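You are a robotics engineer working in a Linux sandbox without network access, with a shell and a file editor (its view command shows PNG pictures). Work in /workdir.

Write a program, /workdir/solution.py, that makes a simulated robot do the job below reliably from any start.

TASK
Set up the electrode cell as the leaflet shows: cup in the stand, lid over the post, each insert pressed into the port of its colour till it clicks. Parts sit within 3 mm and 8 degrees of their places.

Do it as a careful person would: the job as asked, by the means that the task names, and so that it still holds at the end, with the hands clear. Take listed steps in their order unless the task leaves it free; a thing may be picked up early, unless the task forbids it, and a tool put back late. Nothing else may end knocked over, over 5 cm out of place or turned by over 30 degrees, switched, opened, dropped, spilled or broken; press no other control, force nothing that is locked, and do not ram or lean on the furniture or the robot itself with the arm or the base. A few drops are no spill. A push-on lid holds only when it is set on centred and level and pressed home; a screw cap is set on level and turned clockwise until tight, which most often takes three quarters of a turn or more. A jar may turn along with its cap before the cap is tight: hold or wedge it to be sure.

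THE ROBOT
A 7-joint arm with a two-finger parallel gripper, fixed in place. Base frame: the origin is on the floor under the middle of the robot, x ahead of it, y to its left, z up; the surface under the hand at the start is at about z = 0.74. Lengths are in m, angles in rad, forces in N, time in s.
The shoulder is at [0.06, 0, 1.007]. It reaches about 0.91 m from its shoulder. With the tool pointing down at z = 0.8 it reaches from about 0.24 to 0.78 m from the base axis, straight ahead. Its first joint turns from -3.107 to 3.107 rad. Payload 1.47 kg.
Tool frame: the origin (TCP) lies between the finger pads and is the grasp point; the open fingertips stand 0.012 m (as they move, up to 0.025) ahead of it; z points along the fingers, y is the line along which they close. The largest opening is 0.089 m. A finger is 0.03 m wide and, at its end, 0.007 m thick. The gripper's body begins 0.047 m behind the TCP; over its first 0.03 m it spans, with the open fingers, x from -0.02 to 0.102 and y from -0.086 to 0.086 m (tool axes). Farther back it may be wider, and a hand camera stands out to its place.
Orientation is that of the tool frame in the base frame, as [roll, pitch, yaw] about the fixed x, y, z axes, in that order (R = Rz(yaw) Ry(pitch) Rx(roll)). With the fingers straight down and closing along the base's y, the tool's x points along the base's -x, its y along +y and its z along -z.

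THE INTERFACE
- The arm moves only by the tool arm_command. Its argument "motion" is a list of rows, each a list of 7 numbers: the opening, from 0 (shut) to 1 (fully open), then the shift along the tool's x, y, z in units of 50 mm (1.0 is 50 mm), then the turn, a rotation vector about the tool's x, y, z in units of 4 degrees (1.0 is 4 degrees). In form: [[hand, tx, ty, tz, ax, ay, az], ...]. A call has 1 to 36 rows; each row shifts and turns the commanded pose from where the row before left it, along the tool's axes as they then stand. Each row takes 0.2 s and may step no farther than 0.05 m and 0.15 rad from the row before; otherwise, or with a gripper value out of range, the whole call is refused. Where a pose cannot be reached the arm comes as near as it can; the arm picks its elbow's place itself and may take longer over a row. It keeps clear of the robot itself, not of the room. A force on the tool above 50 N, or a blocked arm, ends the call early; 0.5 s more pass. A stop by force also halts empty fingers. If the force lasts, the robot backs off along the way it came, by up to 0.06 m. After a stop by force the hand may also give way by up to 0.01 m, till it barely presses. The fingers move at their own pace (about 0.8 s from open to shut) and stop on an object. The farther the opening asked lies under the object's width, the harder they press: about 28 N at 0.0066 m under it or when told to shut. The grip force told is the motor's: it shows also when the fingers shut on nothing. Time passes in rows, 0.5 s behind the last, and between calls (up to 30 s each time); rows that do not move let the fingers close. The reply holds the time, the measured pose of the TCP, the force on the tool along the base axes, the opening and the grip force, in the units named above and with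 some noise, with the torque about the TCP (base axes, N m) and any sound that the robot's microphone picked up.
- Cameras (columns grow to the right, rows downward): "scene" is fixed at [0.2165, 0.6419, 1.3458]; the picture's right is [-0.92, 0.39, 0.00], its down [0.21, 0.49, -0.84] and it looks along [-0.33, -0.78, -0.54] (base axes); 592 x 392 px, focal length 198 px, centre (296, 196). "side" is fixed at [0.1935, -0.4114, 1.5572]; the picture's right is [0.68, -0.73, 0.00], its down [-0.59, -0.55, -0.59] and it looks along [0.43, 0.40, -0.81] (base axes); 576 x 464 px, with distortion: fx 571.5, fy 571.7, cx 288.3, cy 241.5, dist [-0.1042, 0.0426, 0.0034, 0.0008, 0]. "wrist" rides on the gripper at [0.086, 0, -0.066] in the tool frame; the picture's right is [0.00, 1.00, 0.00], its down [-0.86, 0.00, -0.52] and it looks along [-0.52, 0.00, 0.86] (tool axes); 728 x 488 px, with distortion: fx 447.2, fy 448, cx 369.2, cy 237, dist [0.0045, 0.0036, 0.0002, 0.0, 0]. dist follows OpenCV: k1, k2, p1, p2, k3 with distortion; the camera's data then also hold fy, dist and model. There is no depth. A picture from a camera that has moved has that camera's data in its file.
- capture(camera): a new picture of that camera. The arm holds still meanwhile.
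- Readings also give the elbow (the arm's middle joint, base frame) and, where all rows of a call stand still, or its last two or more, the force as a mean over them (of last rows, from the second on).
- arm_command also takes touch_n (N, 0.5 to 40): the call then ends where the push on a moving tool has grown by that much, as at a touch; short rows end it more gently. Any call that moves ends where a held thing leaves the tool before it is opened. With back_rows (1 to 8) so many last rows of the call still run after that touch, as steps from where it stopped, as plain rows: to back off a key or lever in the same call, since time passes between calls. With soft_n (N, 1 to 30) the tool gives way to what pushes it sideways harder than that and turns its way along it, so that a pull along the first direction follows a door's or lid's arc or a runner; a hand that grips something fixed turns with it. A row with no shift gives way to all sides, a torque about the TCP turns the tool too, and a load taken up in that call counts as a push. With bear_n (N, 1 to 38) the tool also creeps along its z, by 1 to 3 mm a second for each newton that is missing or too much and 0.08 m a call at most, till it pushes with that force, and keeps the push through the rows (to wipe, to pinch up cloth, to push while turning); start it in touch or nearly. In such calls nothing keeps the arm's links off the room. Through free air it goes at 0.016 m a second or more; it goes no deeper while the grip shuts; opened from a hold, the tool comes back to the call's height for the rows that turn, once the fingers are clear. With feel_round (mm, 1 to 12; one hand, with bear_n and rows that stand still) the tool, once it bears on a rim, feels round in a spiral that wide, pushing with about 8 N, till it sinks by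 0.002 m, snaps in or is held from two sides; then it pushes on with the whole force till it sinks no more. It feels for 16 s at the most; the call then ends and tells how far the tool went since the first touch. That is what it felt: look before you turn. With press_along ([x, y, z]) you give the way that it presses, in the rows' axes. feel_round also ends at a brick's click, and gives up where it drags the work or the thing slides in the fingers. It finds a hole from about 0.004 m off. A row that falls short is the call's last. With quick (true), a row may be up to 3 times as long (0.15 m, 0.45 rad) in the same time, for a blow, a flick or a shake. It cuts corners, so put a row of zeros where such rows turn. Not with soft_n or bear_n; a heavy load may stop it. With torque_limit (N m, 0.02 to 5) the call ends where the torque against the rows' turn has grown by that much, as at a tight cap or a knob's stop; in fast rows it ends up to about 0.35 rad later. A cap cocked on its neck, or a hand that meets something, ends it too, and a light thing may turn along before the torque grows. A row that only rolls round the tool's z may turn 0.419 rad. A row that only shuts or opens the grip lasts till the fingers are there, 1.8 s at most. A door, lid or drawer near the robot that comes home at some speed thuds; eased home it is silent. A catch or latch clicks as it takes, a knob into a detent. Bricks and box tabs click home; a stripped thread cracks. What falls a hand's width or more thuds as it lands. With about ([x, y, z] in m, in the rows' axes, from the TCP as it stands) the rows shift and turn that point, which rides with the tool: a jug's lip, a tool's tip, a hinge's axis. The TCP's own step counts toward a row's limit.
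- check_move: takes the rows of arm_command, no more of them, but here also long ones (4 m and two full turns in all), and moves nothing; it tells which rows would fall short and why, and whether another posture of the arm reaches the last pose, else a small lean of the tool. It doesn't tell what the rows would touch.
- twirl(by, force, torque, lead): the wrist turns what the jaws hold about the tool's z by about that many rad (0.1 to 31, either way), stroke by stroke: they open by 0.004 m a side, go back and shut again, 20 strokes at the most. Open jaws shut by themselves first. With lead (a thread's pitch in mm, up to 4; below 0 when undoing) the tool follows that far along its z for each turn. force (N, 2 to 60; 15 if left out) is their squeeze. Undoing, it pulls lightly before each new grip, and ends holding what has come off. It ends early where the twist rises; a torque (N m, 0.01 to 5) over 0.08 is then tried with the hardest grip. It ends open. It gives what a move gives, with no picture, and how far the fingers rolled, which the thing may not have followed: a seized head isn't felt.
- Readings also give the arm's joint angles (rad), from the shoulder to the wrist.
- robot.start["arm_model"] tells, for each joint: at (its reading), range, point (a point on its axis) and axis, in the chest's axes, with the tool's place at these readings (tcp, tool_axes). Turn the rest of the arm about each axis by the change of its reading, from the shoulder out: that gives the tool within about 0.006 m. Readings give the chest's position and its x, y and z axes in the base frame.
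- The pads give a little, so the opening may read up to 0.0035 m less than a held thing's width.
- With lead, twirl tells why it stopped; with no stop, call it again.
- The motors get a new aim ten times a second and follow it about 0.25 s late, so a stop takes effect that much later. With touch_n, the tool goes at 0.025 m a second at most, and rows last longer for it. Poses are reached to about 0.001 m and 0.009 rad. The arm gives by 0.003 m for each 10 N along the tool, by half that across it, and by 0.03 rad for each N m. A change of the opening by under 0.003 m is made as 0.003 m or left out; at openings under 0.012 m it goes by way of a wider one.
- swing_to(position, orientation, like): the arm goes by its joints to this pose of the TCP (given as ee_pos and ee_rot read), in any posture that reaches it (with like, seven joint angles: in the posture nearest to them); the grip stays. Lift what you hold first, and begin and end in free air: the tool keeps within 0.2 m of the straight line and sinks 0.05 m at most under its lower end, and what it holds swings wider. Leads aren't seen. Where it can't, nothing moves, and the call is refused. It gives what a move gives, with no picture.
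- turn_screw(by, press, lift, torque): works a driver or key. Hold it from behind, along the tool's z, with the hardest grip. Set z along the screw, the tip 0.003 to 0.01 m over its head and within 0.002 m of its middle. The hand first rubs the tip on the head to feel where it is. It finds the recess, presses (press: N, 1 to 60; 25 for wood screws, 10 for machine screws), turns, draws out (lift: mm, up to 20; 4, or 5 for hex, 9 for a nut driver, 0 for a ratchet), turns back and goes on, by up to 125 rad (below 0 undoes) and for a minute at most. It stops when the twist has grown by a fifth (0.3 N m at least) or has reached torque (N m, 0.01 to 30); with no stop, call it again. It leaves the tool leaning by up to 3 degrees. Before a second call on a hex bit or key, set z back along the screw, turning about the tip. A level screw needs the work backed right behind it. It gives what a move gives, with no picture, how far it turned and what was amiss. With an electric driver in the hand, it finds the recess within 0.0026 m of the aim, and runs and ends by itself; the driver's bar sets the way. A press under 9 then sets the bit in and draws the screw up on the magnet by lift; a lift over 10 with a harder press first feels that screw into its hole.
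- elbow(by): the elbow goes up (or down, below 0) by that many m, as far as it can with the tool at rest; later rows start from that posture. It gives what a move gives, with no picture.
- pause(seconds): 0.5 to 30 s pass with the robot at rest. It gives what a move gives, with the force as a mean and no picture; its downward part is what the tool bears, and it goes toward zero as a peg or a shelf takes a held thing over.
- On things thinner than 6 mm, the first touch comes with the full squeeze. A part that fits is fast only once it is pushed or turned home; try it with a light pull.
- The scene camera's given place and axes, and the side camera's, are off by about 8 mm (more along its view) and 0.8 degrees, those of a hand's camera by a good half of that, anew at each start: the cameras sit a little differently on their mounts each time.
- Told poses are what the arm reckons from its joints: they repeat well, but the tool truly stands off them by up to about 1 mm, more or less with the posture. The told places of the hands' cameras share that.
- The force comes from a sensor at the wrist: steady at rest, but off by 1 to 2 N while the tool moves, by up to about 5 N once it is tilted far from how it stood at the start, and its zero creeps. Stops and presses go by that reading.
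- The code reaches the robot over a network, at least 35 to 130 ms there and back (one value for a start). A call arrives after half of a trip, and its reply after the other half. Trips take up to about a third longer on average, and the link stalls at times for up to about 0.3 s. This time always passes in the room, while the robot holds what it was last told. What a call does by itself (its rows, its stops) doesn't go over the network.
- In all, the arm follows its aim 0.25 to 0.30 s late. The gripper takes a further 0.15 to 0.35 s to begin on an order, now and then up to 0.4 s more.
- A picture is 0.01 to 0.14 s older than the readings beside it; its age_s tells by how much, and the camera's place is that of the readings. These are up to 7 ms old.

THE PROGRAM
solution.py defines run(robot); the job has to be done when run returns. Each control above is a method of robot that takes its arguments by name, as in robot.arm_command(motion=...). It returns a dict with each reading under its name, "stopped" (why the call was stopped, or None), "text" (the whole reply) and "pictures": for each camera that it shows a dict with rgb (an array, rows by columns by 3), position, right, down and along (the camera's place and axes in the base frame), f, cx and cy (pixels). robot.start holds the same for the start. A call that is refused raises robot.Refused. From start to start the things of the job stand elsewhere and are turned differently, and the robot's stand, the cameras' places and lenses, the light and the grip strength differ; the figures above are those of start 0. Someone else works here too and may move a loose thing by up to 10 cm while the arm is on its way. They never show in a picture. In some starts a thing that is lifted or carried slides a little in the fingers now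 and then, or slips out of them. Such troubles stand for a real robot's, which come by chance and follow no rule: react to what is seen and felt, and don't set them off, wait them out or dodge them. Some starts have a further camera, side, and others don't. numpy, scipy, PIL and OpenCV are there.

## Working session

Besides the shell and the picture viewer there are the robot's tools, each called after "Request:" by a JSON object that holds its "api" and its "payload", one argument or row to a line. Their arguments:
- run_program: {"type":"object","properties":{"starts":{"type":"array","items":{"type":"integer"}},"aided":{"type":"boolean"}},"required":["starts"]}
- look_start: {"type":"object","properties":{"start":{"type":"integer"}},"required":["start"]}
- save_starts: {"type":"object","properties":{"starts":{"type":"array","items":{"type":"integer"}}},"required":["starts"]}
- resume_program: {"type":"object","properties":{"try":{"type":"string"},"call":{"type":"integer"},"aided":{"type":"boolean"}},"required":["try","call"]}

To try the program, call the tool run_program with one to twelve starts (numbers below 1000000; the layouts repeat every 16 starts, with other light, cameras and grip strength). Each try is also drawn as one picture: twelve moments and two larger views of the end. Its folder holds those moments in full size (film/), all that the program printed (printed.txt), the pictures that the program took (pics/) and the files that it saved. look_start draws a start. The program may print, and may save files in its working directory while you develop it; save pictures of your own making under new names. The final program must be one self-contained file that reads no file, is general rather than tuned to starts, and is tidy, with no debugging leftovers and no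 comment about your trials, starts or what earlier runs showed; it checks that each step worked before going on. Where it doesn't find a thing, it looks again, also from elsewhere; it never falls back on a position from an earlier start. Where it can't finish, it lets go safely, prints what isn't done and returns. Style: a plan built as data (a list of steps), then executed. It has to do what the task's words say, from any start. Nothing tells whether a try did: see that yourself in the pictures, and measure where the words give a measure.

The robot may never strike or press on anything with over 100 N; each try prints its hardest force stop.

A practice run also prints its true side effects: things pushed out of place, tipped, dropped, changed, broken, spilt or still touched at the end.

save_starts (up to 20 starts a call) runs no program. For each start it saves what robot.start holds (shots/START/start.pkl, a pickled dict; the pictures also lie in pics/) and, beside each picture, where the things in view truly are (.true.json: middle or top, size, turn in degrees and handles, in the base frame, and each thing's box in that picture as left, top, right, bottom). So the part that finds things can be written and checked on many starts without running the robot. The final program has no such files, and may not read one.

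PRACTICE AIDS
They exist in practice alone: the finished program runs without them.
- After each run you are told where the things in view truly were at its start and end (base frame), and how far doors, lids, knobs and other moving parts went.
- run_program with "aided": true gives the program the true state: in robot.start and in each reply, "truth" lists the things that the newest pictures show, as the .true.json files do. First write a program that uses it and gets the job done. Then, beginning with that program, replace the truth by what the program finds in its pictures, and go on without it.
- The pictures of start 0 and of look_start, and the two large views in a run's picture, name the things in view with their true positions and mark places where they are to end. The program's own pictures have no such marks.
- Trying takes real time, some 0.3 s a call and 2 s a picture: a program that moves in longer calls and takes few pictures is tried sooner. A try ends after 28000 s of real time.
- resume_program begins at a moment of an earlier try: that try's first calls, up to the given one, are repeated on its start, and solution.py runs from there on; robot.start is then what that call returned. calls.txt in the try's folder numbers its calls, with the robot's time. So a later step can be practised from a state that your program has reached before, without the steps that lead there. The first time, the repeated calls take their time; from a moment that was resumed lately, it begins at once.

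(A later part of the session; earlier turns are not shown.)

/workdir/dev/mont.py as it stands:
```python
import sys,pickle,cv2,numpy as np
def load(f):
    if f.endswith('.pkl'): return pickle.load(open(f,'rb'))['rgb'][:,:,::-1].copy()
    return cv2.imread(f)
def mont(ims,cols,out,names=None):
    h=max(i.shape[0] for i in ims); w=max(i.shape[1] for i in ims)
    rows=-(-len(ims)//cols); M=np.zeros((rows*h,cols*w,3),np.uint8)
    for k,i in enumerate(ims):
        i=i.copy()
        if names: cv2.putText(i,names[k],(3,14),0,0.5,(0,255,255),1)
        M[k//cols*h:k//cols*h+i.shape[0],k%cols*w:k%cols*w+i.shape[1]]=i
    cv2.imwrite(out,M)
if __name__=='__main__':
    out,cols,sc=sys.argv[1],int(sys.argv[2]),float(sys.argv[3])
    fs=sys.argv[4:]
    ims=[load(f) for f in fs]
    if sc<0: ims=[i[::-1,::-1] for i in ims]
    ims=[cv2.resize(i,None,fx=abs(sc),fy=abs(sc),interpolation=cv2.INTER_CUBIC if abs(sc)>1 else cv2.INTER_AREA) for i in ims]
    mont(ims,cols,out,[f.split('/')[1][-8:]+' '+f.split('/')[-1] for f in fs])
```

View /workdir/dev/b.png

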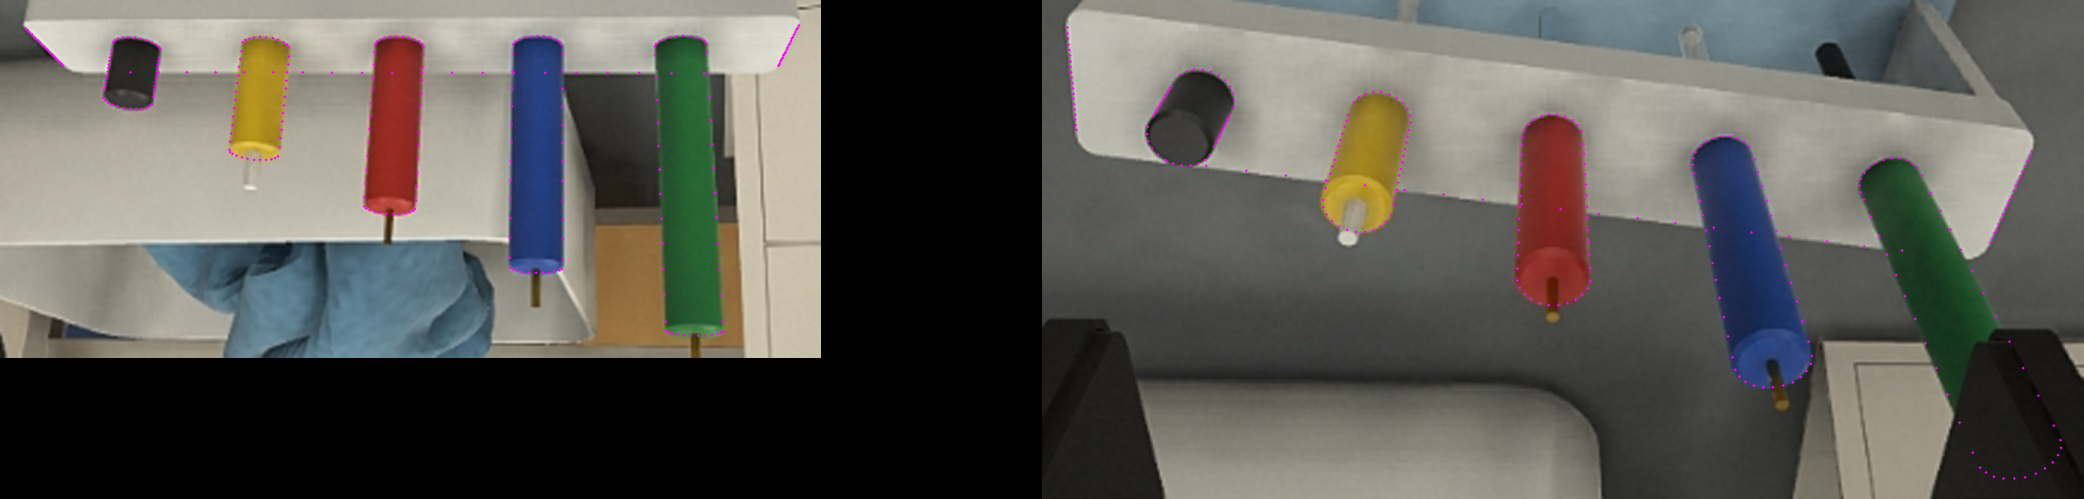

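```bash
cd /workdir; cat > dev/base.py <<'EOF'
import numpy as np, cv2, pickle, time
from scipy.spatial.transform import Rotation as Rot
Z=np.array([0,0,1.])
def rot_of(r): return Rot.from_euler('xyz', r['ee_rot']).as_matrix()
def rz(a): return Rot.from_euler('z',a).as_matrix()
def down(yaw=0.0, pitch=0.0, roll=0.0):
    return Rot.from_euler('z', yaw).as_matrix() @ Rot.from_euler('y', -pitch).as_matrix() @ Rot.from_euler('x', roll).as_matrix() @ np.diag([-1., 1., -1.])
def tip(w): return np.sqrt(0.055**2-(w/2-0.009)**2)-0.030
def yaw_of(R): return np.arctan2(-R[0,1],R[1,1])
def wrap(a): return (a+np.pi)%(2*np.pi)-np.pi
class Arm:
    def __init__(s, robot):
        s.robot = robot; s.r = robot.start; s.hand = 1.0; s.cp=s.p; s.cR=s.R
    @property
    def p(s): return np.array(s.r['ee_pos'])
    @property
    def R(s): return rot_of(s.r)
    def rows(s, p, R, step=0.04, astep=0.12):
        p0 = s.cp; R0 = s.cR
        dy=wrap(yaw_of(R)-yaw_of(R0)); daz=np.arctan2(p[1],p[0]-.06)-np.arctan2(p0[1],p0[0]-.06)
        j=s.r['joint angles'][6]+daz
        dy=min((dy,dy-2*np.pi,dy+2*np.pi),key=lambda d:abs(j-d))
        rv = Rot.from_matrix(R0.T @ rz(-dy) @ R).as_rotvec()
        n = max(1, int(np.ceil(max(np.linalg.norm(p - p0) / step, (np.linalg.norm(rv)+abs(dy)) / astep))))
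        Rs=[rz(dy*i/n)@R0 @ Rot.from_rotvec(rv * i / n).as_matrix() for i in range(n+1)]
        return [[float(v) for v in [s.hand, *(Rs[i].T @ (p - p0) / n / 0.05), *(Rot.from_matrix(Rs[i].T@Rs[i+1]).as_rotvec() / np.radians(4))]] for i in range(n)]
    def go(s, p, R=None, step=0.04, still=1, **kw):
        R = s.cR if R is None else R
        p=np.array(p,float)
        rows = s.rows(p, R, step)+[[s.hand,0,0,0,0,0,0]]*still
        for i in range(0, len(rows), 36):
            s.r = s.robot.arm_command(motion=rows[i:i + 36], **kw)
            if s.r['stopped']: break
        e=np.degrees(Rot.from_matrix(R.T @ s.R).as_rotvec())
        print('go', np.round(p, 4), 'err', np.round((s.p - p) * 1000, 1), np.round(e, 1), (s.r['stopped'] or '')[:70], s.r['force'], 'w',s.r['grip_width'], 't', s.r['t'], 'j', np.round(s.r['joint angles'],1)[[2,6]], s.extra())
        bad=np.linalg.norm(s.p-p)>0.004 or np.linalg.norm(e)>1.5
        if bad and not kw and not s.r['stopped']: raise RuntimeError('fell short')
        s.cp,s.cR=(s.p,s.R) if s.r['stopped'] or bad else (p,R)
        return s.r
    def extra(s):
        return {k:v for k,v in s.r.items() if k not in ('stopped', 'text', 't', 'ee_pos', 'ee_rot', 'force', 'torque', 'grip_width', 'finger_force', 'joint angles', 'elbow', "joints allow a turn about the tool's z of", 'chest position', 'chest axes', 'truth', 'pictures','stops so far')} or ''
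    def fine(s,p,R=None,n=3):
        p=np.array(p,float); s.go(p,R)
        for i in range(n):
            e=p-s.p
            if np.linalg.norm(e)<0.00025: break
            s.go(s.cp+e); print('   fine',np.round((s.p-p)*1000,1))
    def grip(s,w):
        s.hand=float(np.clip(w/0.0888,0,1))
        s.r=s.robot.arm_command(motion=[[s.hand,0,0,0,0,0,0]]*2)
        print('grip',w,s.r['grip_width'],s.r['finger_force'],s.r['force'],s.r['ee_pos'],s.extra())
    def snap(s, name, cam='wrist'):
        r = s.robot.capture(camera=cam)
        d = dict(r['pictures'][cam]); d.update({k: s.r.get(k) for k in ('ee_pos', 'ee_rot', 'grip_width','joint angles')}); d['truth']=r.get('truth')
        pickle.dump(d, open(name + '.pkl', 'wb'))
        return r
EOF
cat dev/base.py > solution.py; cat >> solution.py <<'EOF'

def run(robot):
    a = Arm(robot)
    a.go([0.5,0.07,1.0],down(-1.57))
    r=robot.elbow(by=0.2); print(r['text']); a.r=r
    for rows in ([[1,0,-4,0,0,0,0]],[[1,0,1,0,0,0,0]]*8,[[1,0,0,0,0,0,-30]],[[1,0,0,0,0,0,30]]):
        r=robot.check_move(motion=rows); print({k:v for k,v in r.items() if k!='truth'})
    ring=np.array([0.563,-0.0221,0.76]); sy=np.radians(176.2)
    cup=np.array([0.5732,0.2686,0.818])
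    R=down(np.radians(-90))
    a.go(cup+Z*0.08,R); a.grip(0.075); a.fine(cup+Z*0.0); a.grip(0.045); a.go(a.cp+Z*0.1); a.snap('h_cup')
    a.go(ring+Z*0.17,down(sy+np.pi/2)); a.fine(ring+Z*0.1); a.snap('h_cup2'); a.go(a.cp-Z*0.04,step=0.002,touch_n=5,still=0); a.grip(0.068); a.go(a.cp+Z*0.1); a.snap('cup_in')
    lid=np.array([0.5857,0.1317,0.7665]); ly=np.radians(-105.25)
    a.go(lid+Z*0.12,down(ly+np.pi/2+np.pi)); a.grip(0.072); a.fine(lid+Z*(tip(0.058)-0.011)); a.grip(0.048); a.go(a.cp+Z*0.12); a.snap('h_lid'); a.snap('h_lid_side','side')
    a.fine(ring+Z*0.13,down(sy+np.pi/2+np.pi)); a.snap('h_lid2'); a.go(a.cp-Z*0.05,step=0.002,touch_n=4,still=0); a.go(a.cp-Z*0.01,step=0.001,touch_n=15,still=0); a.grip(0.07); a.go(a.cp+Z*0.08); a.snap('lid_on')
    rk=np.array([0.5931,-0.2684,0.8155]); ry=np.radians(-97.8); e=np.array([np.cos(ry),np.sin(ry),0])
    for i,(ang,H,L) in enumerate([(270,.016,.016),(342,.03,.064),(198,.044,.06),(54,.058,.06),(126,.072,.06)]):
        c=rk+e*(2-i)*0.036; up=H-0.012+tip(0.013)
        a.go([a.cp[0],a.cp[1],0.97]); a.go([c[0],c[1],0.97],down(ry+np.pi)); a.grip(0.022); a.fine(c+Z*up); a.grip(0.005); a.go(a.cp+Z*(L+0.04),step=0.01); a.snap(f'h{i}')
        an=sy+np.radians(ang); port=ring+0.0155*np.array([np.cos(an),np.sin(an),0]); port[2]=0.842
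        Rp=down(sy+np.pi)
        a.go([a.cp[0],a.cp[1],0.9+up+L]); a.go([port[0],port[1],0.9+up+L],Rp); a.fine(port+Z*(up+L+0.005)); a.snap(f'p{i}')
        z=a.cp.copy()
        a.go(z-Z*(L+0.015),step=0.003,touch_n=3,still=0); print('gap',a.p[2]-up)
        for k in range(14):
            r=a.go(a.cp-Z*0.001,still=2,touch_n=40)
            if r['force'][2]>35 or r['stopped']: break
        print(r['text']); a.go(a.cp+Z*0.004)
        a.snap(f'q{i}'); a.grip(0.018); a.go(a.cp+Z*0.06)
    a.go(a.cp+[0,0,0.0],down(sy+np.pi,0.3)); a.snap('end')
EOF
```

```text
(no output)
```

Request:
{"api": "run_program", "payload": {
  "starts": [0],
  "aided": true
}}

```text
start 0: the program crashed; ended at 38 s after 29 calls; force stops 1, the hardest at 76 N; side effects: cell cup is still touched; cell lid does not stay where it was left; cell cup does not stay where it was left; picture: runs/004_start0/film.png
truly, at the start (base frame, m): cell stand middle [0.562, -0.027, 0.797], turned 176.0 degrees; glass cell cup middle [0.573, 0.269, 0.783], turned 103.0 degrees; cell lid middle [0.598, 0.128, 0.757], turned -105.0 degrees; port stopper middle [0.583, -0.34, 0.816], turned -98.0 degrees; gas inlet tube middle [0.588, -0.304, 0.803], turned -98.0 degrees; counter electrode middle [0.593, -0.269, 0.812], turned -98.0 degrees; reference electrode middle [0.598, -0.233, 0.819], turned -98.0 degrees; working electrode middle [0.602, -0.197, 0.827], turned -98.0 degrees; cell parts board middle [0.61, 0.218, 0.744], turned -79.0 degrees; cell leaflet middle [0.808, 0.031, 0.873], turned -90.0 degrees; electrode holder middle [0.593, -0.269, 0.778], turned -98.0 degrees
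truly, at the end (base frame, m): cell stand middle [0.562, -0.027, 0.797], turned 176.0 degrees; glass cell cup middle [0.608, 0.197, 0.791], turned 114.0 degrees; cell lid middle [0.598, 0.128, 0.757], turned -105.0 degrees; port stopper middle [0.583, -0.34, 0.816], turned -98.0 degrees; gas inlet tube middle [0.588, -0.304, 0.803], turned -98.0 degrees; counter electrode middle [0.593, -0.269, 0.812], turned -98.0 degrees; reference electrode middle [0.598, -0.233, 0.819], turned -98.0 degrees; working electrode middle [0.602, -0.197, 0.827], turned -98.0 degrees; cell parts board middle [0.61, 0.219, 0.744], turned -79.0 degrees; cell leaflet middle [0.808, 0.031, 0.873], turned -90.0 degrees; electrode holder middle [0.593, -0.269, 0.778], turned -98.0 degrees
 [-0.6 -0.4 -0.5] [ 0.   0.2 -0.1]  [0.1, 0.0, -0.5] w 0.0448 t 18.4 j [-0.8 -1.7] 
go [ 0.563  -0.0221  0.86  ] err [-0.3 -0.8 -0.7] [ 0.   0.1 -0.1]  [-0.3, -0.1, -0.1] w 0.0448 t 19.6 j [-0.8 -1.8] 
go [ 0.5633 -0.0213  0.8607] err [ 0.2 -0.6 -0.1] [ 0.   0.1 -0.1]  [0.1, -0.1, 0.0] w 0.0448 t 20.6 j [-0.8 -1.8] 
   fine [0.5 0.2 0.6]
go [ 0.5628 -0.0215  0.8601] err [-0.6 -0.2 -0.4] [ 0.   0.1 -0.1]  [0.3, 0.2, -0.3] w 0.0448 t 21.6 j [-0.8 -1.8] 
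   fine [-0.8  0.4 -0.3]
go [ 0.5636 -0.0219  0.8604] err [ 0.1  0.  -0.8] [ 0.   0.1 -0.1]  [0.1, 0.0, -0.6] w 0.0448 t 22.6 j [-0.8 -1.8] 
   fine [ 0.7  0.2 -0.4]
go [ 0.5636 -0.0219  0.8204] err [ 0.1 -0.2 -0.4] [ 0.   0.1 -0.1]  [0.1, 0.1, -0.2] w 0.0448 t 27.5 j [-0.7 -1.8] 
grip 0.068 0.068 0.0 [0.1, 0.1, -0.3] [0.5637, -0.0221, 0.82] {'mean force': [0.1, 0.07, -0.21]}
go [ 0.5636 -0.0219  0.9204] err [-0.1 -0.1 -0.2] [ 0.   0.1 -0.1]  [0.0, 0.1, -0.1] w 0.068 t 30.2 j [-0.8 -1.7] 
go [0.5857 0.1317 0.8865] err [-0.5  0.  -1.1] [-0.  -0.2  0.2]  [0.0, 0.2, -0.6] w 0.068 t 34.1 j [-1.   0.2] 
grip 0.072 0.072 0.0 [0.0, 0.2, -0.5] [0.5851, 0.1317, 0.8854] {'mean force': [-0.05, 0.13, -0.58]}
go [0.5857 0.1317 0.7767] err [ 7.  -5.2 28.7] [2.4 0.4 0.5] stopped in row 4: the force on the tool passed its limit at 76 N (the  [-1.4, -0.8, 5.2] w 0.0745 t 37.0 j [-0.8  0.1] {'stopped in row 4': 'the force on the tool passed its limit at 76 N (the readings are from after the stop); the commanded pose is now the measured one'}
go [0.5857 0.1317 0.7767] err [ 9.3 -1.4 22.2] [3.5 1.3 0.2]  [-3.1, -4.8, 36.3] w 0.0784 t 38.5 j [-0.8  0. ] 
Traceback (most recent call last):
  File "solution.py", line 70, in run
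    a.go(lid+Z*0.12,down(ly+np.pi/2+np.pi)); a.grip(0.072); a.fine(lid+Z*(tip(0.058)-0.011)); a.grip(0.048); a.go(a.cp+Z*0.12); a.snap('h_lid'); a.snap('h_lid_side','side')
                                                            ~~~~~~^^^^^^^^^^^^^^^^^^^^^^^^^^
  File "solution.py", line 47, in fine
    s.go(s.cp+e); print('   fine',np.round((s.p-p)*1000,1))
    ~~~~^^^^^^^^
  File "solution.py", line 37, in go
    if bad and not kw and not s.r['stopped']: raise RuntimeError('fell short')
                                              ^^^^^^^^^^^^^^^^^^^^^^^^^^^^^^^^
RuntimeError: fell short
```

```bash
cd /workdir; cut -c1-420 runs/004_start0/printed.txt | head -42; r=runs/004_start0; python3 dev/mont.py dev/a.png 3 0.6 $r/h_cup.pkl $r/h_cup2.pkl $r/cup_in.pkl
```

```text
go [0.5  0.07 1.  ] err [ 0.  -0.1  0. ] [ 0.1 -0.1 -0.2]  [0.3, 0.1, -0.2] w 0.0888 t 3.6 j [-1.1 -1.2] 
t: 4.8
ee_pos: [0.5, 0.0698, 0.9999]
ee_rot: [3.142, 0.001, 1.576]
force: [0.2, -0.2, -0.2]
torque: [0.02, 0.04, 0.0]
grip_width: 0.0888
finger_force: 0.0
joint angles: [1.014, -0.147, -0.81, 2.054, -0.117, 1.192, -1.323]
elbow: [0.0889, -0.0259, 1.3021]
out of reach, approached as far as the arm can: row 1
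chest position: [-0.0001, 0.0001, 1.0069]
chest axes: [[1.0, 0.0, 0.0], [0.0, 1.0, 0.0], [0.0, 0.0, 1.0]]
{'stopped': None, 'text': 'every row is in reach', 'every row is in reach': '', 'pictures': {}}
{'stopped': None, 'text': 'would fall short: row 5, 6, 7, 8 (row 5: the arm is stretched; short by 0.015 m and 0.0 rad; no clear posture reaches the last pose from here)', 'would fall short': 'row 5, 6, 7, 8 (row 5: the arm is stretched; short by 0.015 m and 0.0 rad; no clear posture reaches the last pose from here)', 'pictures': {}}
{'stopped': None, 'text': 'every row is in reach', 'every row is in reach': '', 'pictures': {}}
{'stopped': None, 'text': 'every row is in reach', 'every row is in reach': '', 'pictures': {}}
go [0.5732 0.2686 0.898 ] err [-0.2  0.2 -0.5] [ 0.1 -0.1 -0.3]  [-0.3, -0.1, 0.1] w 0.0888 t 7.3 j [-0.6 -1.3] 
grip 0.075 0.0748 0.0 [-0.3, -0.2, 0.1] [0.573, 0.2686, 0.8974] {'mean force': [-0.24, -0.08, 0.09]}
go [0.5732 0.2686 0.818 ] err [-0.3  0.  -0.4] [ 0.1 -0.2 -0.3]  [0.2, -0.1, 0.1] w 0.0748 t 9.9 j [-0.6 -1.3] 
go [0.5735 0.2686 0.8184] err [-0.7  0.1 -0.4] [ 0.1 -0.1 -0.3]  [0.2, -0.2, 0.1] w 0.0748 t 10.9 j [-0.6 -1.3] 
   fine [-0.4  0.1  0. ]
go [0.5739 0.2685 0.8184] err [-0.2 -0.1 -0.5] [ 0.1 -0.1 -0.3]  [0.2, 0.0, 0.0] w 0.0748 t 11.9 j [-0.6 -1.3] 
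   fine [ 0.5 -0.2 -0.1]
go [0.5734 0.2687 0.8185] err [-0.6 -0.1  0.4] [ 0.1 -0.1 -0.3]  [-0.1, 0.1, -0.3] w 0.0748 t 12.9 j [-0.6 -1.3] 
   fine [-0.4  0.   0.9]
grip 0.045 0.0448 0.1 [-0.2, 0.1, -0.3] [0.5728, 0.2686, 0.8189] {'mean force': [-0.1, 0.1, -0.34]}
go [0.5734 0.2687 0.9185] err [-0.2 -0.5  0.2] [ 0.  -0.1 -0.3]  [0.0, 0.1, -0.2] w 0.0448 t 15.9 j [-0.6 -1.3] 
go [ 0.563  -0.0221  0.93  ] err [-0.6 -0.4 -0.5] [ 0.   0.2 -0.1]  [0.1, 0.0, -0.5] w 0.0448 t 18.4 j [-0.8 -1.7] 
go [ 0.563  -0.0221  0.86  ] err [-0.3 -0.8 -0.7] [ 0.   0.1 -0.1]  [-0.3, -0.1, -0.1] w 0.0448 t 19.6 j [-0.8 -1.8] 
go [ 0.5633 -0.0213  0.8607] err [ 0.2 -0.6 -0.1] [ 0.   0.1 -0.1]  [0.1, -0.1, 0.0] w 0.0448 t 20.6 j [-0.8 -1.8] 
   fine [0.5 0.2 0.6]
go [ 0.5628 -0.0215  0.8601] err [-0.6 -0.2 -0.4] [ 0.   0.1 -0.1]  [0.3, 0.2, -0.3] w 0.0448 t 21.6 j [-0.8 -1.8] 
   fine [-0.8  0.4 -0.3]
go [ 0.5636 -0.0219  0.8604] err [ 0.1  0.  -0.8] [ 0.   0.1 -0.1]  [0.1, 0.0, -0.6] w 0.0448 t 22.6 j [-0.8 -1.8] 
   fine [ 0.7  0.2 -0.4]
go [ 0.5636 -0.0219  0.8204] err [ 0.1 -0.2 -0.4] [ 0.   0.1 -0.1]  [0.1, 0.1, -0.2] w 0.0448 t 27.5 j [-0.7 -1.8] 
grip 0.068 0.068 0.0 [0.1, 0.1, -0.3] [0.5637, -0.0221, 0.82] {'mean force': [0.1, 0.07, -0.21]}
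go [ 0.5636 -0.0219  0.9204] err [-0.1 -0.1 -0.2] [ 0.   0.1 -0.1]  [0.0, 0.1, -0.1] w 0.068 t 30.2 j [-0.8 -1.7] 
go [0.5857 0.1317 0.8865] err [-0.5  0.  -1.1] [-0.  -0.2  0.2]  [0.0, 0.2, -0.6] w 0.068 t 34.1 j [-1.   0.2] 
grip 0.072 0.072 0.0 [0.0, 0.2, -0.5] [0.5851, 0.1317, 0.8854] {'mean force': [-0.05, 0.13, -0.58]}
go [0.5857 0.1317 0.7767] err [ 7.  -5.2 28.7] [2.4 0.4 0.5] stopped in row 4: the force on the tool passed its limit at 76 N (the  [-1.4, -0.8, 5.2] w 0.0745 t 37.0 j [-0.8  0.1] {'stopped in row 4': 'the force on the tool passed its limit at 76 N (the readings are from after the stop); the commanded pose is now the measured one'}
```

View /workdir/dev/a.png

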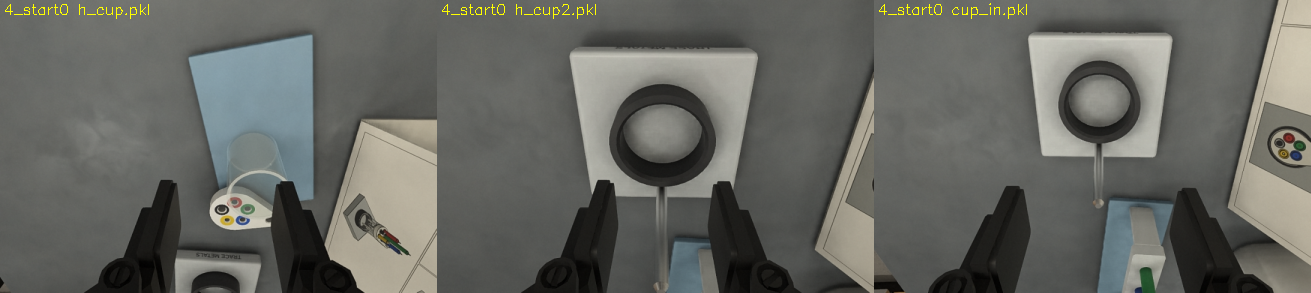

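```bash
cd /workdir; mkdir -p src; cat > src/1_geometry.py <<'EOF'
"""Sets up the electrode cell: cup in the stand, lid over the post, five inserts in their ports.

All seeing is done with the wrist camera: outlines of the known parts are fitted to the edges
in its pictures. Poses are 4x4 matrices in the base frame; lengths are in m.
"""
import itertools
from collections import namedtuple

import cv2
import numpy as np
from scipy.spatial.transform import Rotation

# ---------------------------------------------------------------- the parts

BENCH_Z = 0.74
BOARD_HEIGHT = 0.008

# Stand: origin in the middle of the ring's floor, y toward the post.
PLATE_HALF, PLATE_SHIFT, PLATE_HEIGHT = 0.0597, 0.005, 0.020
RING_OUTER, RING_INNER, RING_HEIGHT = 0.035, 0.0286, 0.021
POST_OFFSET, POST_RADIUS, POST_HEIGHT = 0.043, 0.0038, 0.094

# Cup: origin in the middle of the rim.
CUP_RADIUS, CUP_BORE, CUP_HEIGHT = 0.0276, 0.0249, 0.070

# Lid: origin on the top face amid the ports, y toward the hole for the post.
LID_RADIUS, TAB_RADIUS, LID_HEIGHT, LID_FLANGE = 0.029, 0.011, 0.019, 0.012
PORT_CIRCLE, PORT_RADIUS = 0.0155, 0.0083

# Inserts: origin under the head, where it rests on the rack or the lid.
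HEAD_RADIUS = 0.0064
RACK_HEIGHT, RACK_PITCH = 0.0755, 0.036
Insert = namedtuple("Insert", "head stem stem_radius pin port_angle port_bore hue")
INSERTS = {
    "black": Insert(0.016, 0.016, 0.0040, 0.000, 270, 0.0056, None),
    "yellow": Insert(0.030, 0.064, 0.0020, 0.009, 342, 0.0042, 50),
    "red": Insert(0.044, 0.060, 0.0028, 0.009, 198, 0.0046, 0),
    "blue": Insert(0.058, 0.060, 0.0028, 0.009, 54, 0.0046, 224),
    "green": Insert(0.072, 0.060, 0.0028, 0.009, 126, 0.0048, 135),
}
COLOURS = [name for name, part in INSERTS.items() if part.hue is not None]

# ---------------------------------------------------------------- geometry

X, Y, UP = np.eye(3)
FINGERS_DOWN = np.diag([-1.0, 1.0, -1.0])


class Trouble(Exception):
    """A step did not go as it should."""


def unit(v):
    return v / (np.linalg.norm(v, axis=-1, keepdims=True) + 1e-12)


def wrap(angle):
    return (angle + np.pi) % (2 * np.pi) - np.pi


def turn(vector):
    return cv2.Rodrigues(np.asarray(vector, float))[0]


def turn_vector(rotation):
    return Rotation.from_matrix(rotation).as_rotvec()


def turn_onto(a, b):
    """The least rotation that takes direction a to direction b."""
    axis = np.cross(a, b)
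    return turn(unit(axis) * np.arctan2(np.linalg.norm(axis), a @ b))


def pose(place=(0, 0, 0), rotation=None):
    out = np.eye(4)
    out[:3, 3] = place
    if rotation is not None:
        out[:3, :3] = rotation
    return out


def inverse(frame):
    return pose(-frame[:3, 3] @ frame[:3, :3], frame[:3, :3].T)


def carry(frame, points):
    return np.asarray(points) @ frame[:3, :3].T + frame[:3, 3]


def shifted(frame, by):
    return pose(frame[:3, 3] + by, frame[:3, :3])


def nudged(frame, change):
    """The frame shifted by change[:3] and turned about its origin by change[3:]."""
    return pose(frame[:3, 3] + change[:3], turn(change[3:]) @ frame[:3, :3])


def distance(a, b):
    return float(np.linalg.norm(a[:3, 3] - b[:3, 3]))


def angle_between(a, b):
    return float(np.linalg.norm(turn_vector(a[:3, :3].T @ b[:3, :3])))


def tilt(frame):
    return float(np.arccos(np.clip(frame[2, 2], -1, 1)))


def heading(frame):
    """The turn about the vertical, read from the frame's y axis."""
    return float(np.arctan2(-frame[0, 1], frame[1, 1]))


def level(frame):
    return pose(frame[:3, 3], turn_onto(frame[:3, 2], UP) @ frame[:3, :3])


def spoke(angle):
    angle = np.asarray(angle, float)
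    return np.stack([np.cos(angle), np.sin(angle), np.zeros_like(angle)], -1)


def box(xs, ys, zs):
    return np.array(list(itertools.product(xs, ys, zs)))


def rod(radius, low, high, centre=(0, 0, 0)):
    """Points round both ends of a cylinder along z."""
    rim = radius * spoke(np.arange(12) * np.pi / 6) + centre
    return np.vstack([rim + low * UP, rim + high * UP])


def port(colour):
    return pose(PORT_CIRCLE * spoke(np.radians(INSERTS[colour].port_angle)))


def fingertip(opening):
    """How far the fingertips stand ahead of the TCP; they swing on 55 mm links."""
    return np.sqrt(0.055 ** 2 - (opening / 2 - 0.009) ** 2) - 0.030


def finger_boxes(opening):
    """The fingers' pads, backs and knuckles as boxes in the tool frame: (x, y, z) ranges."""
    tip, inner = fingertip(opening), opening / 2
    parts = [(0.0155, 0.007, tip - 0.014, tip), (0.0155, 0.012, tip - 0.040, tip - 0.014),
             (0.0185, 0.024, tip - 0.060, tip - 0.036)]
    return [((-half, half), tuple(sorted((side * inner, side * (inner + thick)))), (back, front))
            for side in (-1, 1) for half, thick, back, front in parts]

EOF
cat > src/2_vision.py <<'EOF'

# ---------------------------------------------------------------- pictures

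class Mount:
    """Where the wrist camera truly sits, relative to its told pose."""

    def __init__(self):
        self.offset = np.eye(4)


class View:
    """One wrist picture with its camera model and the pixels that the fingers hide."""

    def __init__(self, picture, mount, tool, opening):
        rgb = picture["rgb"].astype(np.float32)
        grey = np.median(rgb[: rgb.shape[0] * 2 // 3: 4, ::4].reshape(-1, 3), axis=0)
        self.image = cv2.GaussianBlur(rgb * (grey.mean() / np.maximum(grey, 1)).astype(np.float32), (0, 0), 0.7)
        left, _, right = np.linalg.svd(np.column_stack([picture[k] for k in ("right", "down", "along")]))
        self.told = pose(picture["position"], left @ right)
        self.focal = np.array([picture["f"], picture.get("fy", picture["f"])])
        self.centre = np.array([picture["cx"], picture["cy"]]) - 0.5
        self.lens = np.array(picture.get("dist", np.zeros(5)), float)
        self.mount, self.tool, self.opening = mount, tool, opening
        self.clear = np.zeros(rgb.shape[:2], np.uint8)
        self.clear[3:-3, 3:-3] = 1
        for ranges in finger_boxes(opening):
            self.hide(carry(tool, box(*ranges)))

    @property
    def camera(self):
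        return self.told @ self.mount.offset

    def project(self, points, camera=None):
        q = carry(inverse(self.camera if camera is None else camera), points)
        depth = np.maximum(q[..., 2], 0.01)
        x, y = np.clip(q[..., 0] / depth, -3, 3), np.clip(q[..., 1] / depth, -3, 3)
        k1, k2, p1, p2, k3 = self.lens
        r2 = x * x + y * y
        gain = 1 + r2 * (k1 + r2 * (k2 + r2 * k3))
        bent = np.stack([x * gain + 2 * p1 * x * y + p2 * (r2 + 2 * x * x),
                         y * gain + 2 * p2 * x * y + p1 * (r2 + 2 * y * y)], -1)
        return bent * self.focal + self.centre

    def on_plane(self, pixels, z):
        """Where the rays of these pixels meet the level plane at height z."""
        flat = (np.asarray(pixels, float).reshape(-1, 1, 2) - self.centre) / self.focal
        flat = cv2.undistortPoints(flat, np.eye(3), self.lens).reshape(-1, 2)
        rays = np.column_stack([flat, np.ones(len(flat))]) @ self.camera[:3, :3].T
        eye = self.camera[:3, 3]
        return eye + rays * ((z - eye[2]) / np.minimum(rays[:, 2:], -0.05))

    def scale_at(self, point):
        """Pixels per metre at this point."""
        return self.focal[0] / max(carry(inverse(self.camera), point)[2], 0.01)

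    def hide(self, points):
        """Marks the outline of this convex body as hiding what lies behind it."""
        hull = cv2.convexHull(np.round(self.project(points)).astype(np.int32))
        cv2.fillConvexPoly(self.clear, hull, 0)
        cv2.polylines(self.clear, [hull], True, 0, 5)

    def sees(self, pixels):
        height, width = self.clear.shape
        return self.clear[np.clip(np.round(pixels[..., 1]), 0, height - 1).astype(int),
                          np.clip(np.round(pixels[..., 0]), 0, width - 1).astype(int)] > 0

    def sample(self, pixels):
        return cv2.remap(self.image, pixels.astype(np.float32), None, cv2.INTER_CUBIC,
                         borderMode=cv2.BORDER_REPLICATE)

    def plan(self, z, cell):
        """The picture's brightness redrawn from straight above at height z, with each cell's place."""
        height, width = self.clear.shape
        corners = self.on_plane(box((0, width), (0, height), (0,))[:, :2], z)
        eye = self.camera[:3, 3]
        low, high = np.maximum(corners.min(0), eye - 0.55), np.minimum(corners.max(0), eye + 0.55)
        xs, ys = np.meshgrid(np.arange(low[0], high[0], cell), np.arange(low[1], high[1], cell))
        places = np.dstack([xs, ys, np.full_like(xs, z)])
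        pixels = self.project(places)
        return self.sample(pixels).mean(2), self.sees(pixels), places

    def blobs(self, colour):
        """The pixels of each patch of an insert's colour."""
        hue, saturation, value = cv2.split(cv2.cvtColor(self.image, cv2.COLOR_RGB2HSV))
        off = np.abs((hue - INSERTS[colour].hue + 180) % 360 - 180)
        spread = {"yellow": 14, "red": 20, "blue": 14, "green": 35}[colour]
        mask = (off < spread) & (saturation > (0.33 if colour == "yellow" else 0.2)) & (saturation * value > 18)
        count, labels, stats, _ = cv2.connectedComponentsWithStats((mask & (self.clear > 0)).astype(np.uint8))
        return [np.argwhere(labels[top:top + rows, left:left + columns] == i)[:, ::-1] + (left, top)
                for i, (left, top, columns, rows, area) in enumerate(stats) if i and area >= 25]


# ---------------------------------------------------------------- outlines
# An outline gives, for an eye in the part's frame, rows of: a point on a visible edge, the
# direction across the edge, the direction along it, and how the colour changes across it.

BRIGHTER, DARKER, EITHER = np.ones(3), -np.ones(3), np.zeros(3)


def edge(points, across, along, change):
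    return np.hstack(np.broadcast_arrays(points, across, along, change))


def circle(centre, radius, change, count=36, arc=(0, 360)):
    out = spoke(np.radians(arc[0] + (np.arange(count) + 0.5) / count * (arc[1] - arc[0])))
    return edge(centre + radius * out, out, np.cross(UP, out), change)


def segment(start, end, across, change, count):
    points = np.linspace(start, end, count)
    return edge(points, across, unit(points[-1] - points[0]), change)


def facing(rows, eye):
    """How squarely each edge's wall faces the eye, from -1 to 1."""
    return (unit(eye - rows[:, :3]) * rows[:, 3:6]).sum(1)


def flanks(centre, radius, low, high, eye, change, count):
    """The two side edges of a cylinder along z."""
    toward = (eye - centre)[:2]
    half = np.arccos(min(radius / (np.linalg.norm(toward) + 1e-9), 1.0))
    outs = spoke(np.arctan2(toward[1], toward[0]) + np.array([half, -half]))
    rows = np.vstack([segment(centre + radius * out + low * UP, centre + radius * out + high * UP, out, change, count)
                      for out in outs])
    return rows if np.linalg.norm(toward) > 3 * radius else rows[:0]


def crossing(rows, eye, z):
    """How far from the z axis the line of sight of each edge point passes height z."""
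    rays = rows[:, :3] - eye
    return np.linalg.norm((eye + rays * ((z - eye[2]) / rays[:, 2:3]))[:, :2], axis=1)


def lid_outline(eye, filled=()):
    slant = np.degrees(np.arcsin((LID_RADIUS - TAB_RADIUS) / POST_OFFSET))
    rows = [circle(0 * UP, LID_RADIUS, DARKER, 60, (180 - slant, 360 + slant)),
            circle(POST_OFFSET * Y, TAB_RADIUS, DARKER, 18, (slant, 180 - slant))]
    for out in spoke(np.radians([slant, 180 - slant])):
        rows.append(segment(LID_RADIUS * out, POST_OFFSET * Y + TAB_RADIUS * out, out, DARKER, 14))
    for colour, part in INSERTS.items():
        rows.append(circle(port(colour)[:3, 3], PORT_RADIUS, BRIGHTER))
        if colour not in filled:
            rows.append(circle(port(colour)[:3, 3], part.port_bore, DARKER, 12))
    return np.vstack(rows)


def cup_outline(eye):
    return np.vstack([circle(0 * UP, CUP_RADIUS, DARKER, 72), circle(0 * UP, CUP_BORE, BRIGHTER, 72)])


def plate_outline(eye):
    rows = []
    for out in spoke(np.arange(4) * np.pi / 2):
        middle, half = PLATE_SHIFT * Y + PLATE_HALF * out - 0.001 * UP, 0.05 * np.cross(UP, out)
        side = segment(middle - half, middle + half, out, DARKER, 24)
        near = facing(side, eye) > 0.15
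        side[near, 2] = 0.001 - PLATE_HEIGHT
        rows.append(side[near | (facing(side, eye) < 0)])
    return np.vstack(rows)


def stand_outline(eye, empty=True):
    top, foot = circle(RING_HEIGHT * UP, RING_OUTER, BRIGHTER, 60), circle(0 * UP, RING_OUTER, BRIGHTER, 60)
    rows = [plate_outline(eye), top[facing(top, eye) < 0], foot[facing(foot, eye) > 0.05],
            flanks(POST_OFFSET * Y, POST_RADIUS, 0.03, POST_HEIGHT - 0.005, eye, EITHER, 24)]
    if empty:
        lip = circle((RING_HEIGHT - 0.001) * UP, RING_INNER, DARKER, 60)
        floor = circle(0 * UP, RING_INNER, DARKER, 60)
        rows += [lip[crossing(lip, eye, 0) < RING_INNER - 0.002],
                 floor[crossing(floor, eye, RING_HEIGHT) < RING_INNER - 0.002]]
    return np.vstack(rows)


def paler(colour):
    """The change of colour on leaving an insert's head."""
    if INSERTS[colour].hue is None:
        return BRIGHTER
    rgb = cv2.cvtColor(np.float32([[[INSERTS[colour].hue, 1, 1]]]), cv2.COLOR_HSV2RGB)[0, 0]
    return rgb.mean() - rgb


def head_outline(colour, eye):
    head, change = INSERTS[colour].head - 0.0005, paler(colour)
    foot, top = circle(0 * UP, HEAD_RADIUS, change), circle(head * UP, HEAD_RADIUS, change)
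    sign = np.sign(eye[2] - head / 2)
    return np.vstack([flanks(0 * UP, HEAD_RADIUS, 0.001, head - 0.001, eye, change, 20),
                      foot[sign * facing(foot, eye) > 0.03], top[sign * facing(top, eye) < -0.03]])


# ---------------------------------------------------------------- fitting outlines to edges

def find_edges(view, outline, frame, reach):
    """Looks across each visible edge point, reach pixels each way, for the picture's own edge."""
    rows = outline(carry(inverse(frame), view.camera[:3, 3]))
    pixels = view.project(carry(frame, rows[:, :3]))
    visible = view.sees(pixels)
    rows, pixels = rows[visible], pixels[visible]
    if not len(rows):
        return np.zeros((0, 3)), np.zeros((0, 2)), np.zeros((0, 2)), np.zeros(0, bool)
    along = view.project(carry(frame, rows[:, :3] + 1e-4 * rows[:, 6:9])) - pixels
    across = view.project(carry(frame, rows[:, :3] + 1e-4 * rows[:, 3:6])) - pixels
    normal = unit(along[:, ::-1] * (1, -1))
    normal *= np.where((normal * across).sum(1, keepdims=True) < 0, -1, 1)
    steps = np.arange(-reach - 1, reach + 1.01, 0.5)
    profile = view.sample(pixels[:, None] + steps[:, None] * normal[:, None])
    slope, steps = profile[:, 2:] - profile[:, :-2], steps[1:-1]
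    strength = np.linalg.norm(slope, axis=2) * ((slope * rows[:, None, 9:]).sum(2) >= 0)
    before, here, after = strength[:, :-2], strength[:, 1:-1], strength[:, 2:]
    peaks = np.where((here >= before) & (here >= after), here, 0)
    best = np.argmax(np.sqrt(peaks) * np.exp(-0.5 * (steps[1:-1] / (1.3 * reach)) ** 2), axis=1)
    before, here, after, peak = (a[np.arange(len(rows)), best] for a in (before, here, after, peaks))
    offset = steps[1:-1][best] + 0.25 * np.clip((before - after) / np.minimum(before - 2 * here + after, -1e-6), -1, 1)
    return rows[:, :3], pixels + offset[:, None] * normal, normal, peak > 7


def robust_solve(misfit, start, spread, noise, rounds=4):
    """Gauss-Newton with Cauchy weights and a Gaussian prior about zero."""
    value = start.copy()
    for _ in range(rounds):
        errors = misfit(value)
        slopes = np.column_stack([(misfit(value + 1e-5 * step) - errors) / 1e-5 for step in np.eye(len(value))])
        weighted = slopes.T / (1 + (errors / noise) ** 2) / noise ** 2
        value -= np.linalg.solve(weighted @ slopes + np.diag(spread ** -2.0), weighted @ errors + value / spread ** 2)
    return value


FREE = np.array([0.02, 0.02, 0.02, 0.5, 0.5, 0.5])
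UPRIGHT = np.array([0.02, 0.02, 0.002, 1e-4, 1e-4, 0.5])
Sighting = namedtuple("Sighting", "frame support count")


def fit(views, outline, guess, spread, reaches=(6, 3, 2), mount=None):
    """Fits a part's pose to its edges; support is the share of its outline that lies on edges.

    spread tells how far the pose may stray from the guess, along and about the guess's own
    axes. With a mount given, the camera's place on the hand is fitted too.
    """
    spread = np.concatenate([spread, [0.008] * 3 + [0.015] * 3]) if mount else np.asarray(spread, float)
    value, offset = np.zeros(len(spread)), views[0].mount.offset

    def unpack(v):
        return guess @ nudged(np.eye(4), v[:6]), offset @ nudged(np.eye(4), v[6:]) if mount else offset

    def misfit(v):
        frame, seat = unpack(v)
        return np.concatenate([((view.project(carry(frame, points), view.told @ seat) - pixels) * normal).sum(1)[ok]
                               for view, (points, pixels, normal, ok) in zip(views, edges)])

    for reach in reaches:
        edges = [find_edges(view, outline, unpack(value)[0], reach) for view in views]
        value = robust_solve(misfit, value, spread, max(0.4, reach / 4))
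        if mount:
            mount.offset = unpack(value)[1]
    count = sum(len(ok) for *_, ok in edges)
    return Sighting(unpack(value)[0], float((np.abs(misfit(value)) < 0.9).sum() / max(count, 1)), count)


# ---------------------------------------------------------------- finding the parts

def best_of(sightings, support, count):
    good = [s for s in sightings if s.support >= support and s.count >= count]
    return max(good, key=lambda s: s.support * np.sqrt(s.count), default=None)


def peaks_of(score, places, number, apart):
    """The places of the highest scores, at least apart cells from each other."""
    score, out = score.copy(), []
    for _ in range(number):
        _, _, _, (column, row) = cv2.minMaxLoc(score)
        out.append((places[row, column], (row, column)))
        cv2.circle(score, (column, row), apart, float(score.min()), -1)
    return out


def find_lid(view, z=BENCH_Z + BOARD_HEIGHT + LID_HEIGHT, most_tilt=0.6):
    """Finds the lid, top face about at height z, by the pattern of its coloured rings."""
    rings = []
    for colour in COLOURS:
        for pixels in view.blobs(colour):
            places = view.on_plane(pixels, z)
            middle = (places.min(0) + places.max(0)) / 2
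            if 0.5 < np.linalg.norm(places - middle, axis=1).max() / PORT_RADIUS < 1.8:
                rings.append((colour, middle))
    sightings = []
    for (first, a), (second, b) in itertools.combinations(rings, 2):
        side = port(second)[:3, 3] - port(first)[:3, 3]
        if first == second or not 0.65 < np.linalg.norm(b - a) / np.linalg.norm(side) < 1.45:
            continue
        if any(np.linalg.norm(s.frame[:3, 3] - a) < 0.03 and s.support > 0.7 for s in sightings):
            continue
        rotation = turn_onto(unit(side), unit(b - a))
        guess = pose((a + b) / 2 - rotation @ (port(first)[:3, 3] + side / 2), rotation)
        matched = [(port(c)[:3, 3], p) for c, p in rings if np.linalg.norm((guess @ port(c))[:3, 3] - p) < 0.009]
        if len(matched) < 3:
            continue
        points, pixels = np.array([m[0] for m in matched]), view.project(np.array([m[1] for m in matched]))
        change = robust_solve(lambda v: (view.project(carry(nudged(guess, v), points)) - pixels).ravel(),
                              np.zeros(6), np.array([0.02, 0.02, 0.01, 0.2, 0.2, 0.5]), 1.0, 8)
        sightings.append(fit([view], lid_outline, nudged(guess, change), FREE, (5, 4, 3, 2)))
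    return best_of([s for s in sightings if tilt(s.frame) < most_tilt and abs(s.frame[2, 3] - z) < 0.04], 0.6, 150)


def find_cup(view, z=BENCH_Z + BOARD_HEIGHT + CUP_HEIGHT - 0.003):
    """Finds the cup, rim about at height z, by its rim: a thin bright ring."""
    cell = 0.001
    grey, seen, places = view.plan(z, cell)
    ridge = cv2.morphologyEx(grey, cv2.MORPH_TOPHAT, cv2.getStructuringElement(cv2.MORPH_ELLIPSE, (7, 7)))
    ridge = np.minimum(ridge, 25) * seen
    slopes = [0 * X] + list(0.2 * spoke(np.arange(8) * np.pi / 4))
    rim, scores = (CUP_RADIUS + CUP_BORE) / 2 / cell * spoke(np.linspace(0, 2 * np.pi, 200)), []
    for slope in slopes:
        kernel = np.zeros((81, 81), np.float32)
        points = np.round(rim + np.outer(rim @ slope, unit(slope)) * 0.7 * np.sign(slope @ (X + 0.3 * Y)) + 40)
        kernel[points[:, 1].astype(int), points[:, 0].astype(int)] = 1
        kernel = cv2.GaussianBlur(kernel / kernel.sum(), (0, 0), 0.8) - cv2.GaussianBlur(kernel / kernel.sum(), (0, 0), 5)
        scores.append(cv2.filter2D(ridge, -1, kernel))
    sightings = []
    for place, _ in peaks_of(np.max(scores, axis=0), places, 3, 20):
        for slope in slopes[:1] + slopes[1::2]:
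            sightings.append(fit([view], cup_outline, pose(place, turn(slope)), [0.02, 0.02, 0.01, 0.3, 0.3, 1e-4],
                                 (6, 4, 3, 2)))
            if sightings[-1].support > 0.85:
                break
    return best_of([s for s in sightings if tilt(s.frame) < 0.6 and abs(s.frame[2, 3] - z) < 0.03], 0.55, 80)


def find_stand(view, empty=True):
    """Finds the stand by its dark ring, then its turn by the plate and the post."""
    cell, floor = 0.002, BENCH_Z + PLATE_HEIGHT
    grey, seen, places = view.plan(floor + RING_HEIGHT * 0.8, cell)
    grey = np.where(seen, grey, np.median(grey[seen]))
    radius = np.hypot(*np.mgrid[-28:29, -28:29]) * cell
    ring, around = (radius > RING_INNER) & (radius < RING_OUTER), (radius > 0.041) & (radius < 0.052)
    score = cv2.filter2D(grey, -1, (around / around.sum() - ring / ring.sum()).astype(np.float32))

    def outline(eye):
        return stand_outline(eye, empty)

    sightings = []
    for place, _ in peaks_of(score, places, 3, 20):
        trials = [fit([view], outline, pose((*place[:2], floor), turn(angle * UP)), UPRIGHT, (8,))
                  for angle in np.arange(16) * np.pi / 8]
        for trial in sorted(trials, key=lambda s: -s.support)[:4]:
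            sightings.append(fit([view], outline, trial.frame, UPRIGHT))
        if best_of(sightings, 0.7, 150):
            break
    return best_of(sightings, 0.55, 130)


def find_standing(view, colour, z=BENCH_Z + RACK_HEIGHT):
    """Finds a coloured insert that stands upright with the foot of its head at height z."""
    sightings = []
    for pixels in view.blobs(colour):
        middle = view.on_plane(pixels.mean(0), z + INSERTS[colour].head / 2)[0]
        area = len(pixels) / view.scale_at(middle) ** 2
        if 0.5 * np.pi * HEAD_RADIUS ** 2 < area < 3 * HEAD_RADIUS * (INSERTS[colour].head + 0.02):
            sightings.append(fit_standing(view, colour, pose((*middle[:2], z)), (8, 5, 3, 2)))
    return best_of(sightings, 0.6, 40)


def fit_standing(view, colour, guess, reaches=(6, 3, 2)):
    return fit([view], lambda eye: head_outline(colour, eye), guess, [0.01, 0.01, 0.0005, 1e-4, 1e-4, 1e-4], reaches)

EOF
cat > dev/lib.py <<'EOF'
import sys,pickle,json,time,glob,os
sys.path.insert(0,'/workdir/dev')
from mont import mont
for _f in sorted(glob.glob('/workdir/src/[1-8]_*.py')): exec(compile(open(_f).read(),_f,'exec'))
def tool_of(r): return pose(r['ee_pos'],Rotation.from_euler('xyz',r['ee_rot']).as_matrix())
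def start_view(s,mount=None):
    d=pickle.load(open(f'/workdir/shots/{s}/start.pkl','rb'))
    T={}
    for c in ['scene','side','wrist']:
        f=f'/workdir/shots/{s}/pics/000_{c}.true.json'
        if os.path.exists(f):
            for t in json.load(open(f))['things']: T[t['name']]=t
    return View(d['pictures']['wrist'],mount or Mount(),tool_of(d),d['grip_width']),T
def pkl_view(f,mount):
    d=pickle.load(open(f,'rb')); return View(d,mount,tool_of(d),d['grip_width'] or 0.0888)
def draw(view,items,S=1,crop=None,mask=True):
    im=np.clip(view.image[:,:,::-1],0,255).astype(np.uint8)
    if mask:
        cs,_=cv2.findContours(view.clear,cv2.RETR_LIST,cv2.CHAIN_APPROX_NONE)
    lo=np.zeros(2,int); pts=[]
    for outline,frame in items:
        p,q,n,ok=find_edges(view,outline,frame,2); uv=view.project(carry(frame,p))
        pts.append((uv,ok&(np.abs(((uv-q)*n).sum(1))<0.9)))
    if crop is True:
        a=np.vstack([u for u,_ in pts]); lo=np.maximum(a.min(0).astype(int)-25,0); hi=a.max(0).astype(int)+25; im=im[lo[1]:hi[1],lo[0]:hi[0]]
    elif crop is not None:
        lo=np.array(crop[:2]); im=im[crop[1]:crop[3],crop[0]:crop[2]]
    im=cv2.resize(im,None,fx=S,fy=S,interpolation=cv2.INTER_CUBIC)
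    if mask: cv2.polylines(im,[((c-lo+.5)*S).astype(np.int32) for c in cs],True,(255,255,0),1)
    for uv,ok in pts:
        for p,o in zip((uv-lo+.5)*S-.5,ok): cv2.circle(im,tuple(np.round(p).astype(int)),1,(0,255,0) if o else (255,0,255),-1)
    return im
EOF
cat > dev/t_find.py <<'EOF'
from lib import *
ims=[]
NM={'yellow':'gas inlet tube','red':'counter electrode','blue':'reference electrode','green':'working electrode'}
for s in range(16):
    v,T=start_view(s); items=[]; line=f'{s:2d}'
    for name,f,o,tn,dz in [('lid',find_lid,lid_outline,'cell lid',[0,.0125,-.0095]),('cup',find_cup,cup_outline,'glass cell cup',[0,0,-.035]),('st',find_stand,stand_outline,'cell stand',[0,.005,.037])]+[(c,lambda v,c=c:find_standing(v,c),lambda e,c=c:head_outline(c,e),NM[c],[0,0,(INSERTS[c].head+.009-INSERTS[c].stem)/2]) for c in COLOURS]:
        t=time.time(); r=f(v); t=time.time()-t
        if r:
            items.append((o,r.frame)); e=(carry(r.frame,dz)-T[tn]['centre'])*1000
            line+=f' | {name[:3]} {np.linalg.norm(e):.0f}mm s{r.support:.2f} n{r.count}'+(f' y{np.degrees(wrap(heading(r.frame)-np.radians(T[tn]["yaw"]))):.0f}' if name in('lid','st') else '')+(f' t{np.degrees(tilt(r.frame)):.0f}/{T[tn]["tilt"]}' if name in('lid','cup') else '')+(f' {t:.1f}s' if t>.3 else '')
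    print(line); ims.append(cv2.resize(draw(v,items),None,fx=.66,fy=.66,interpolation=cv2.INTER_AREA))
mont(ims,4,'dev/a.png',[str(i) for i in range(16)])
EOF
export OMP_NUM_THREADS=1; time python3 dev/t_find.py
```

```text
 0 | lid 11mm s0.99 n346 y-0 t1/0 | cup 10mm s1.00 n144 t1/0 0.4s | st 15mm s0.92 n222 y-0
 1 | yel 2mm s0.96 n76 | blu 4mm s0.97 n69 | gre 4mm s0.93 n75
 2 | lid 8mm s0.93 n346 y0 t1/0 | cup 9mm s1.00 n144 t1/0 0.4s | st 8mm s0.94 n223 y-1 | gre 7mm s0.98 n48
 3 | lid 9mm s0.97 n346 y-1 t18/17 | cup 8mm s1.00 n144 t0/0 0.4s | st 12mm s0.75 n237 y-1
 4 | yel 4mm s0.84 n75 | red 4mm s0.72 n76 | blu 5mm s0.80 n75 | gre 6mm s0.73 n75
 5 | lid 10mm s0.82 n317 y1 t1/0 | st 17mm s0.83 n221 y0 | red 11mm s0.66 n76 | blu 10mm s0.70 n74 | gre 10mm s0.78 n76
 6 | lid 6mm s0.94 n328 y-0 t0/0 | st 8mm s0.82 n248 y-0 | gre 6mm s0.71 n76
 7 | lid 9mm s0.96 n346 y-0 t0/0 | cup 9mm s1.00 n144 t0/0 0.3s
 8 | lid 5mm s0.95 n346 y1 t0/0 | cup 5mm s1.00 n144 t12/12 0.4s
 9 | lid 7mm s0.93 n346 y-2 t16/16 | cup 6mm s1.00 n144 t1/0 0.4s | st 12mm s0.78 n231 y-0
10 | yel 5mm s0.78 n76
11 | lid 5mm s0.96 n346 y-0 t15/15 | st 0mm s0.78 n245 y-1 0.3s | blu 3mm s0.97 n75 | gre 3mm s0.73 n56
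12 | lid 3mm s0.94 n247 y1 t1/0 | cup 521mm s0.66 n80 t6/0 0.5s | yel 3mm s0.97 n76 | red 2mm s1.00 n74 | blu 2mm s0.99 n75 | gre 2mm s0.97 n75
13 | lid 4mm s0.96 n346 y-0 t0/0 | st 9mm s0.94 n247 y0 | yel 6mm s1.00 n53 | red 6mm s1.00 n75 | blu 5mm s0.95 n75 | gre 5mm s0.97 n75
14 | lid 6mm s0.97 n346 y-1 t14/14 | st 8mm s0.86 n245 y-0 | yel 5mm s1.00 n40
15 | lid 10mm s0.96 n346 y-0 t1/0 | st 18mm s0.83 n217 y-0 | red 11mm s0.70 n46
real	0m15.549s
user	0m14.121s
sys	0m0.684s
```

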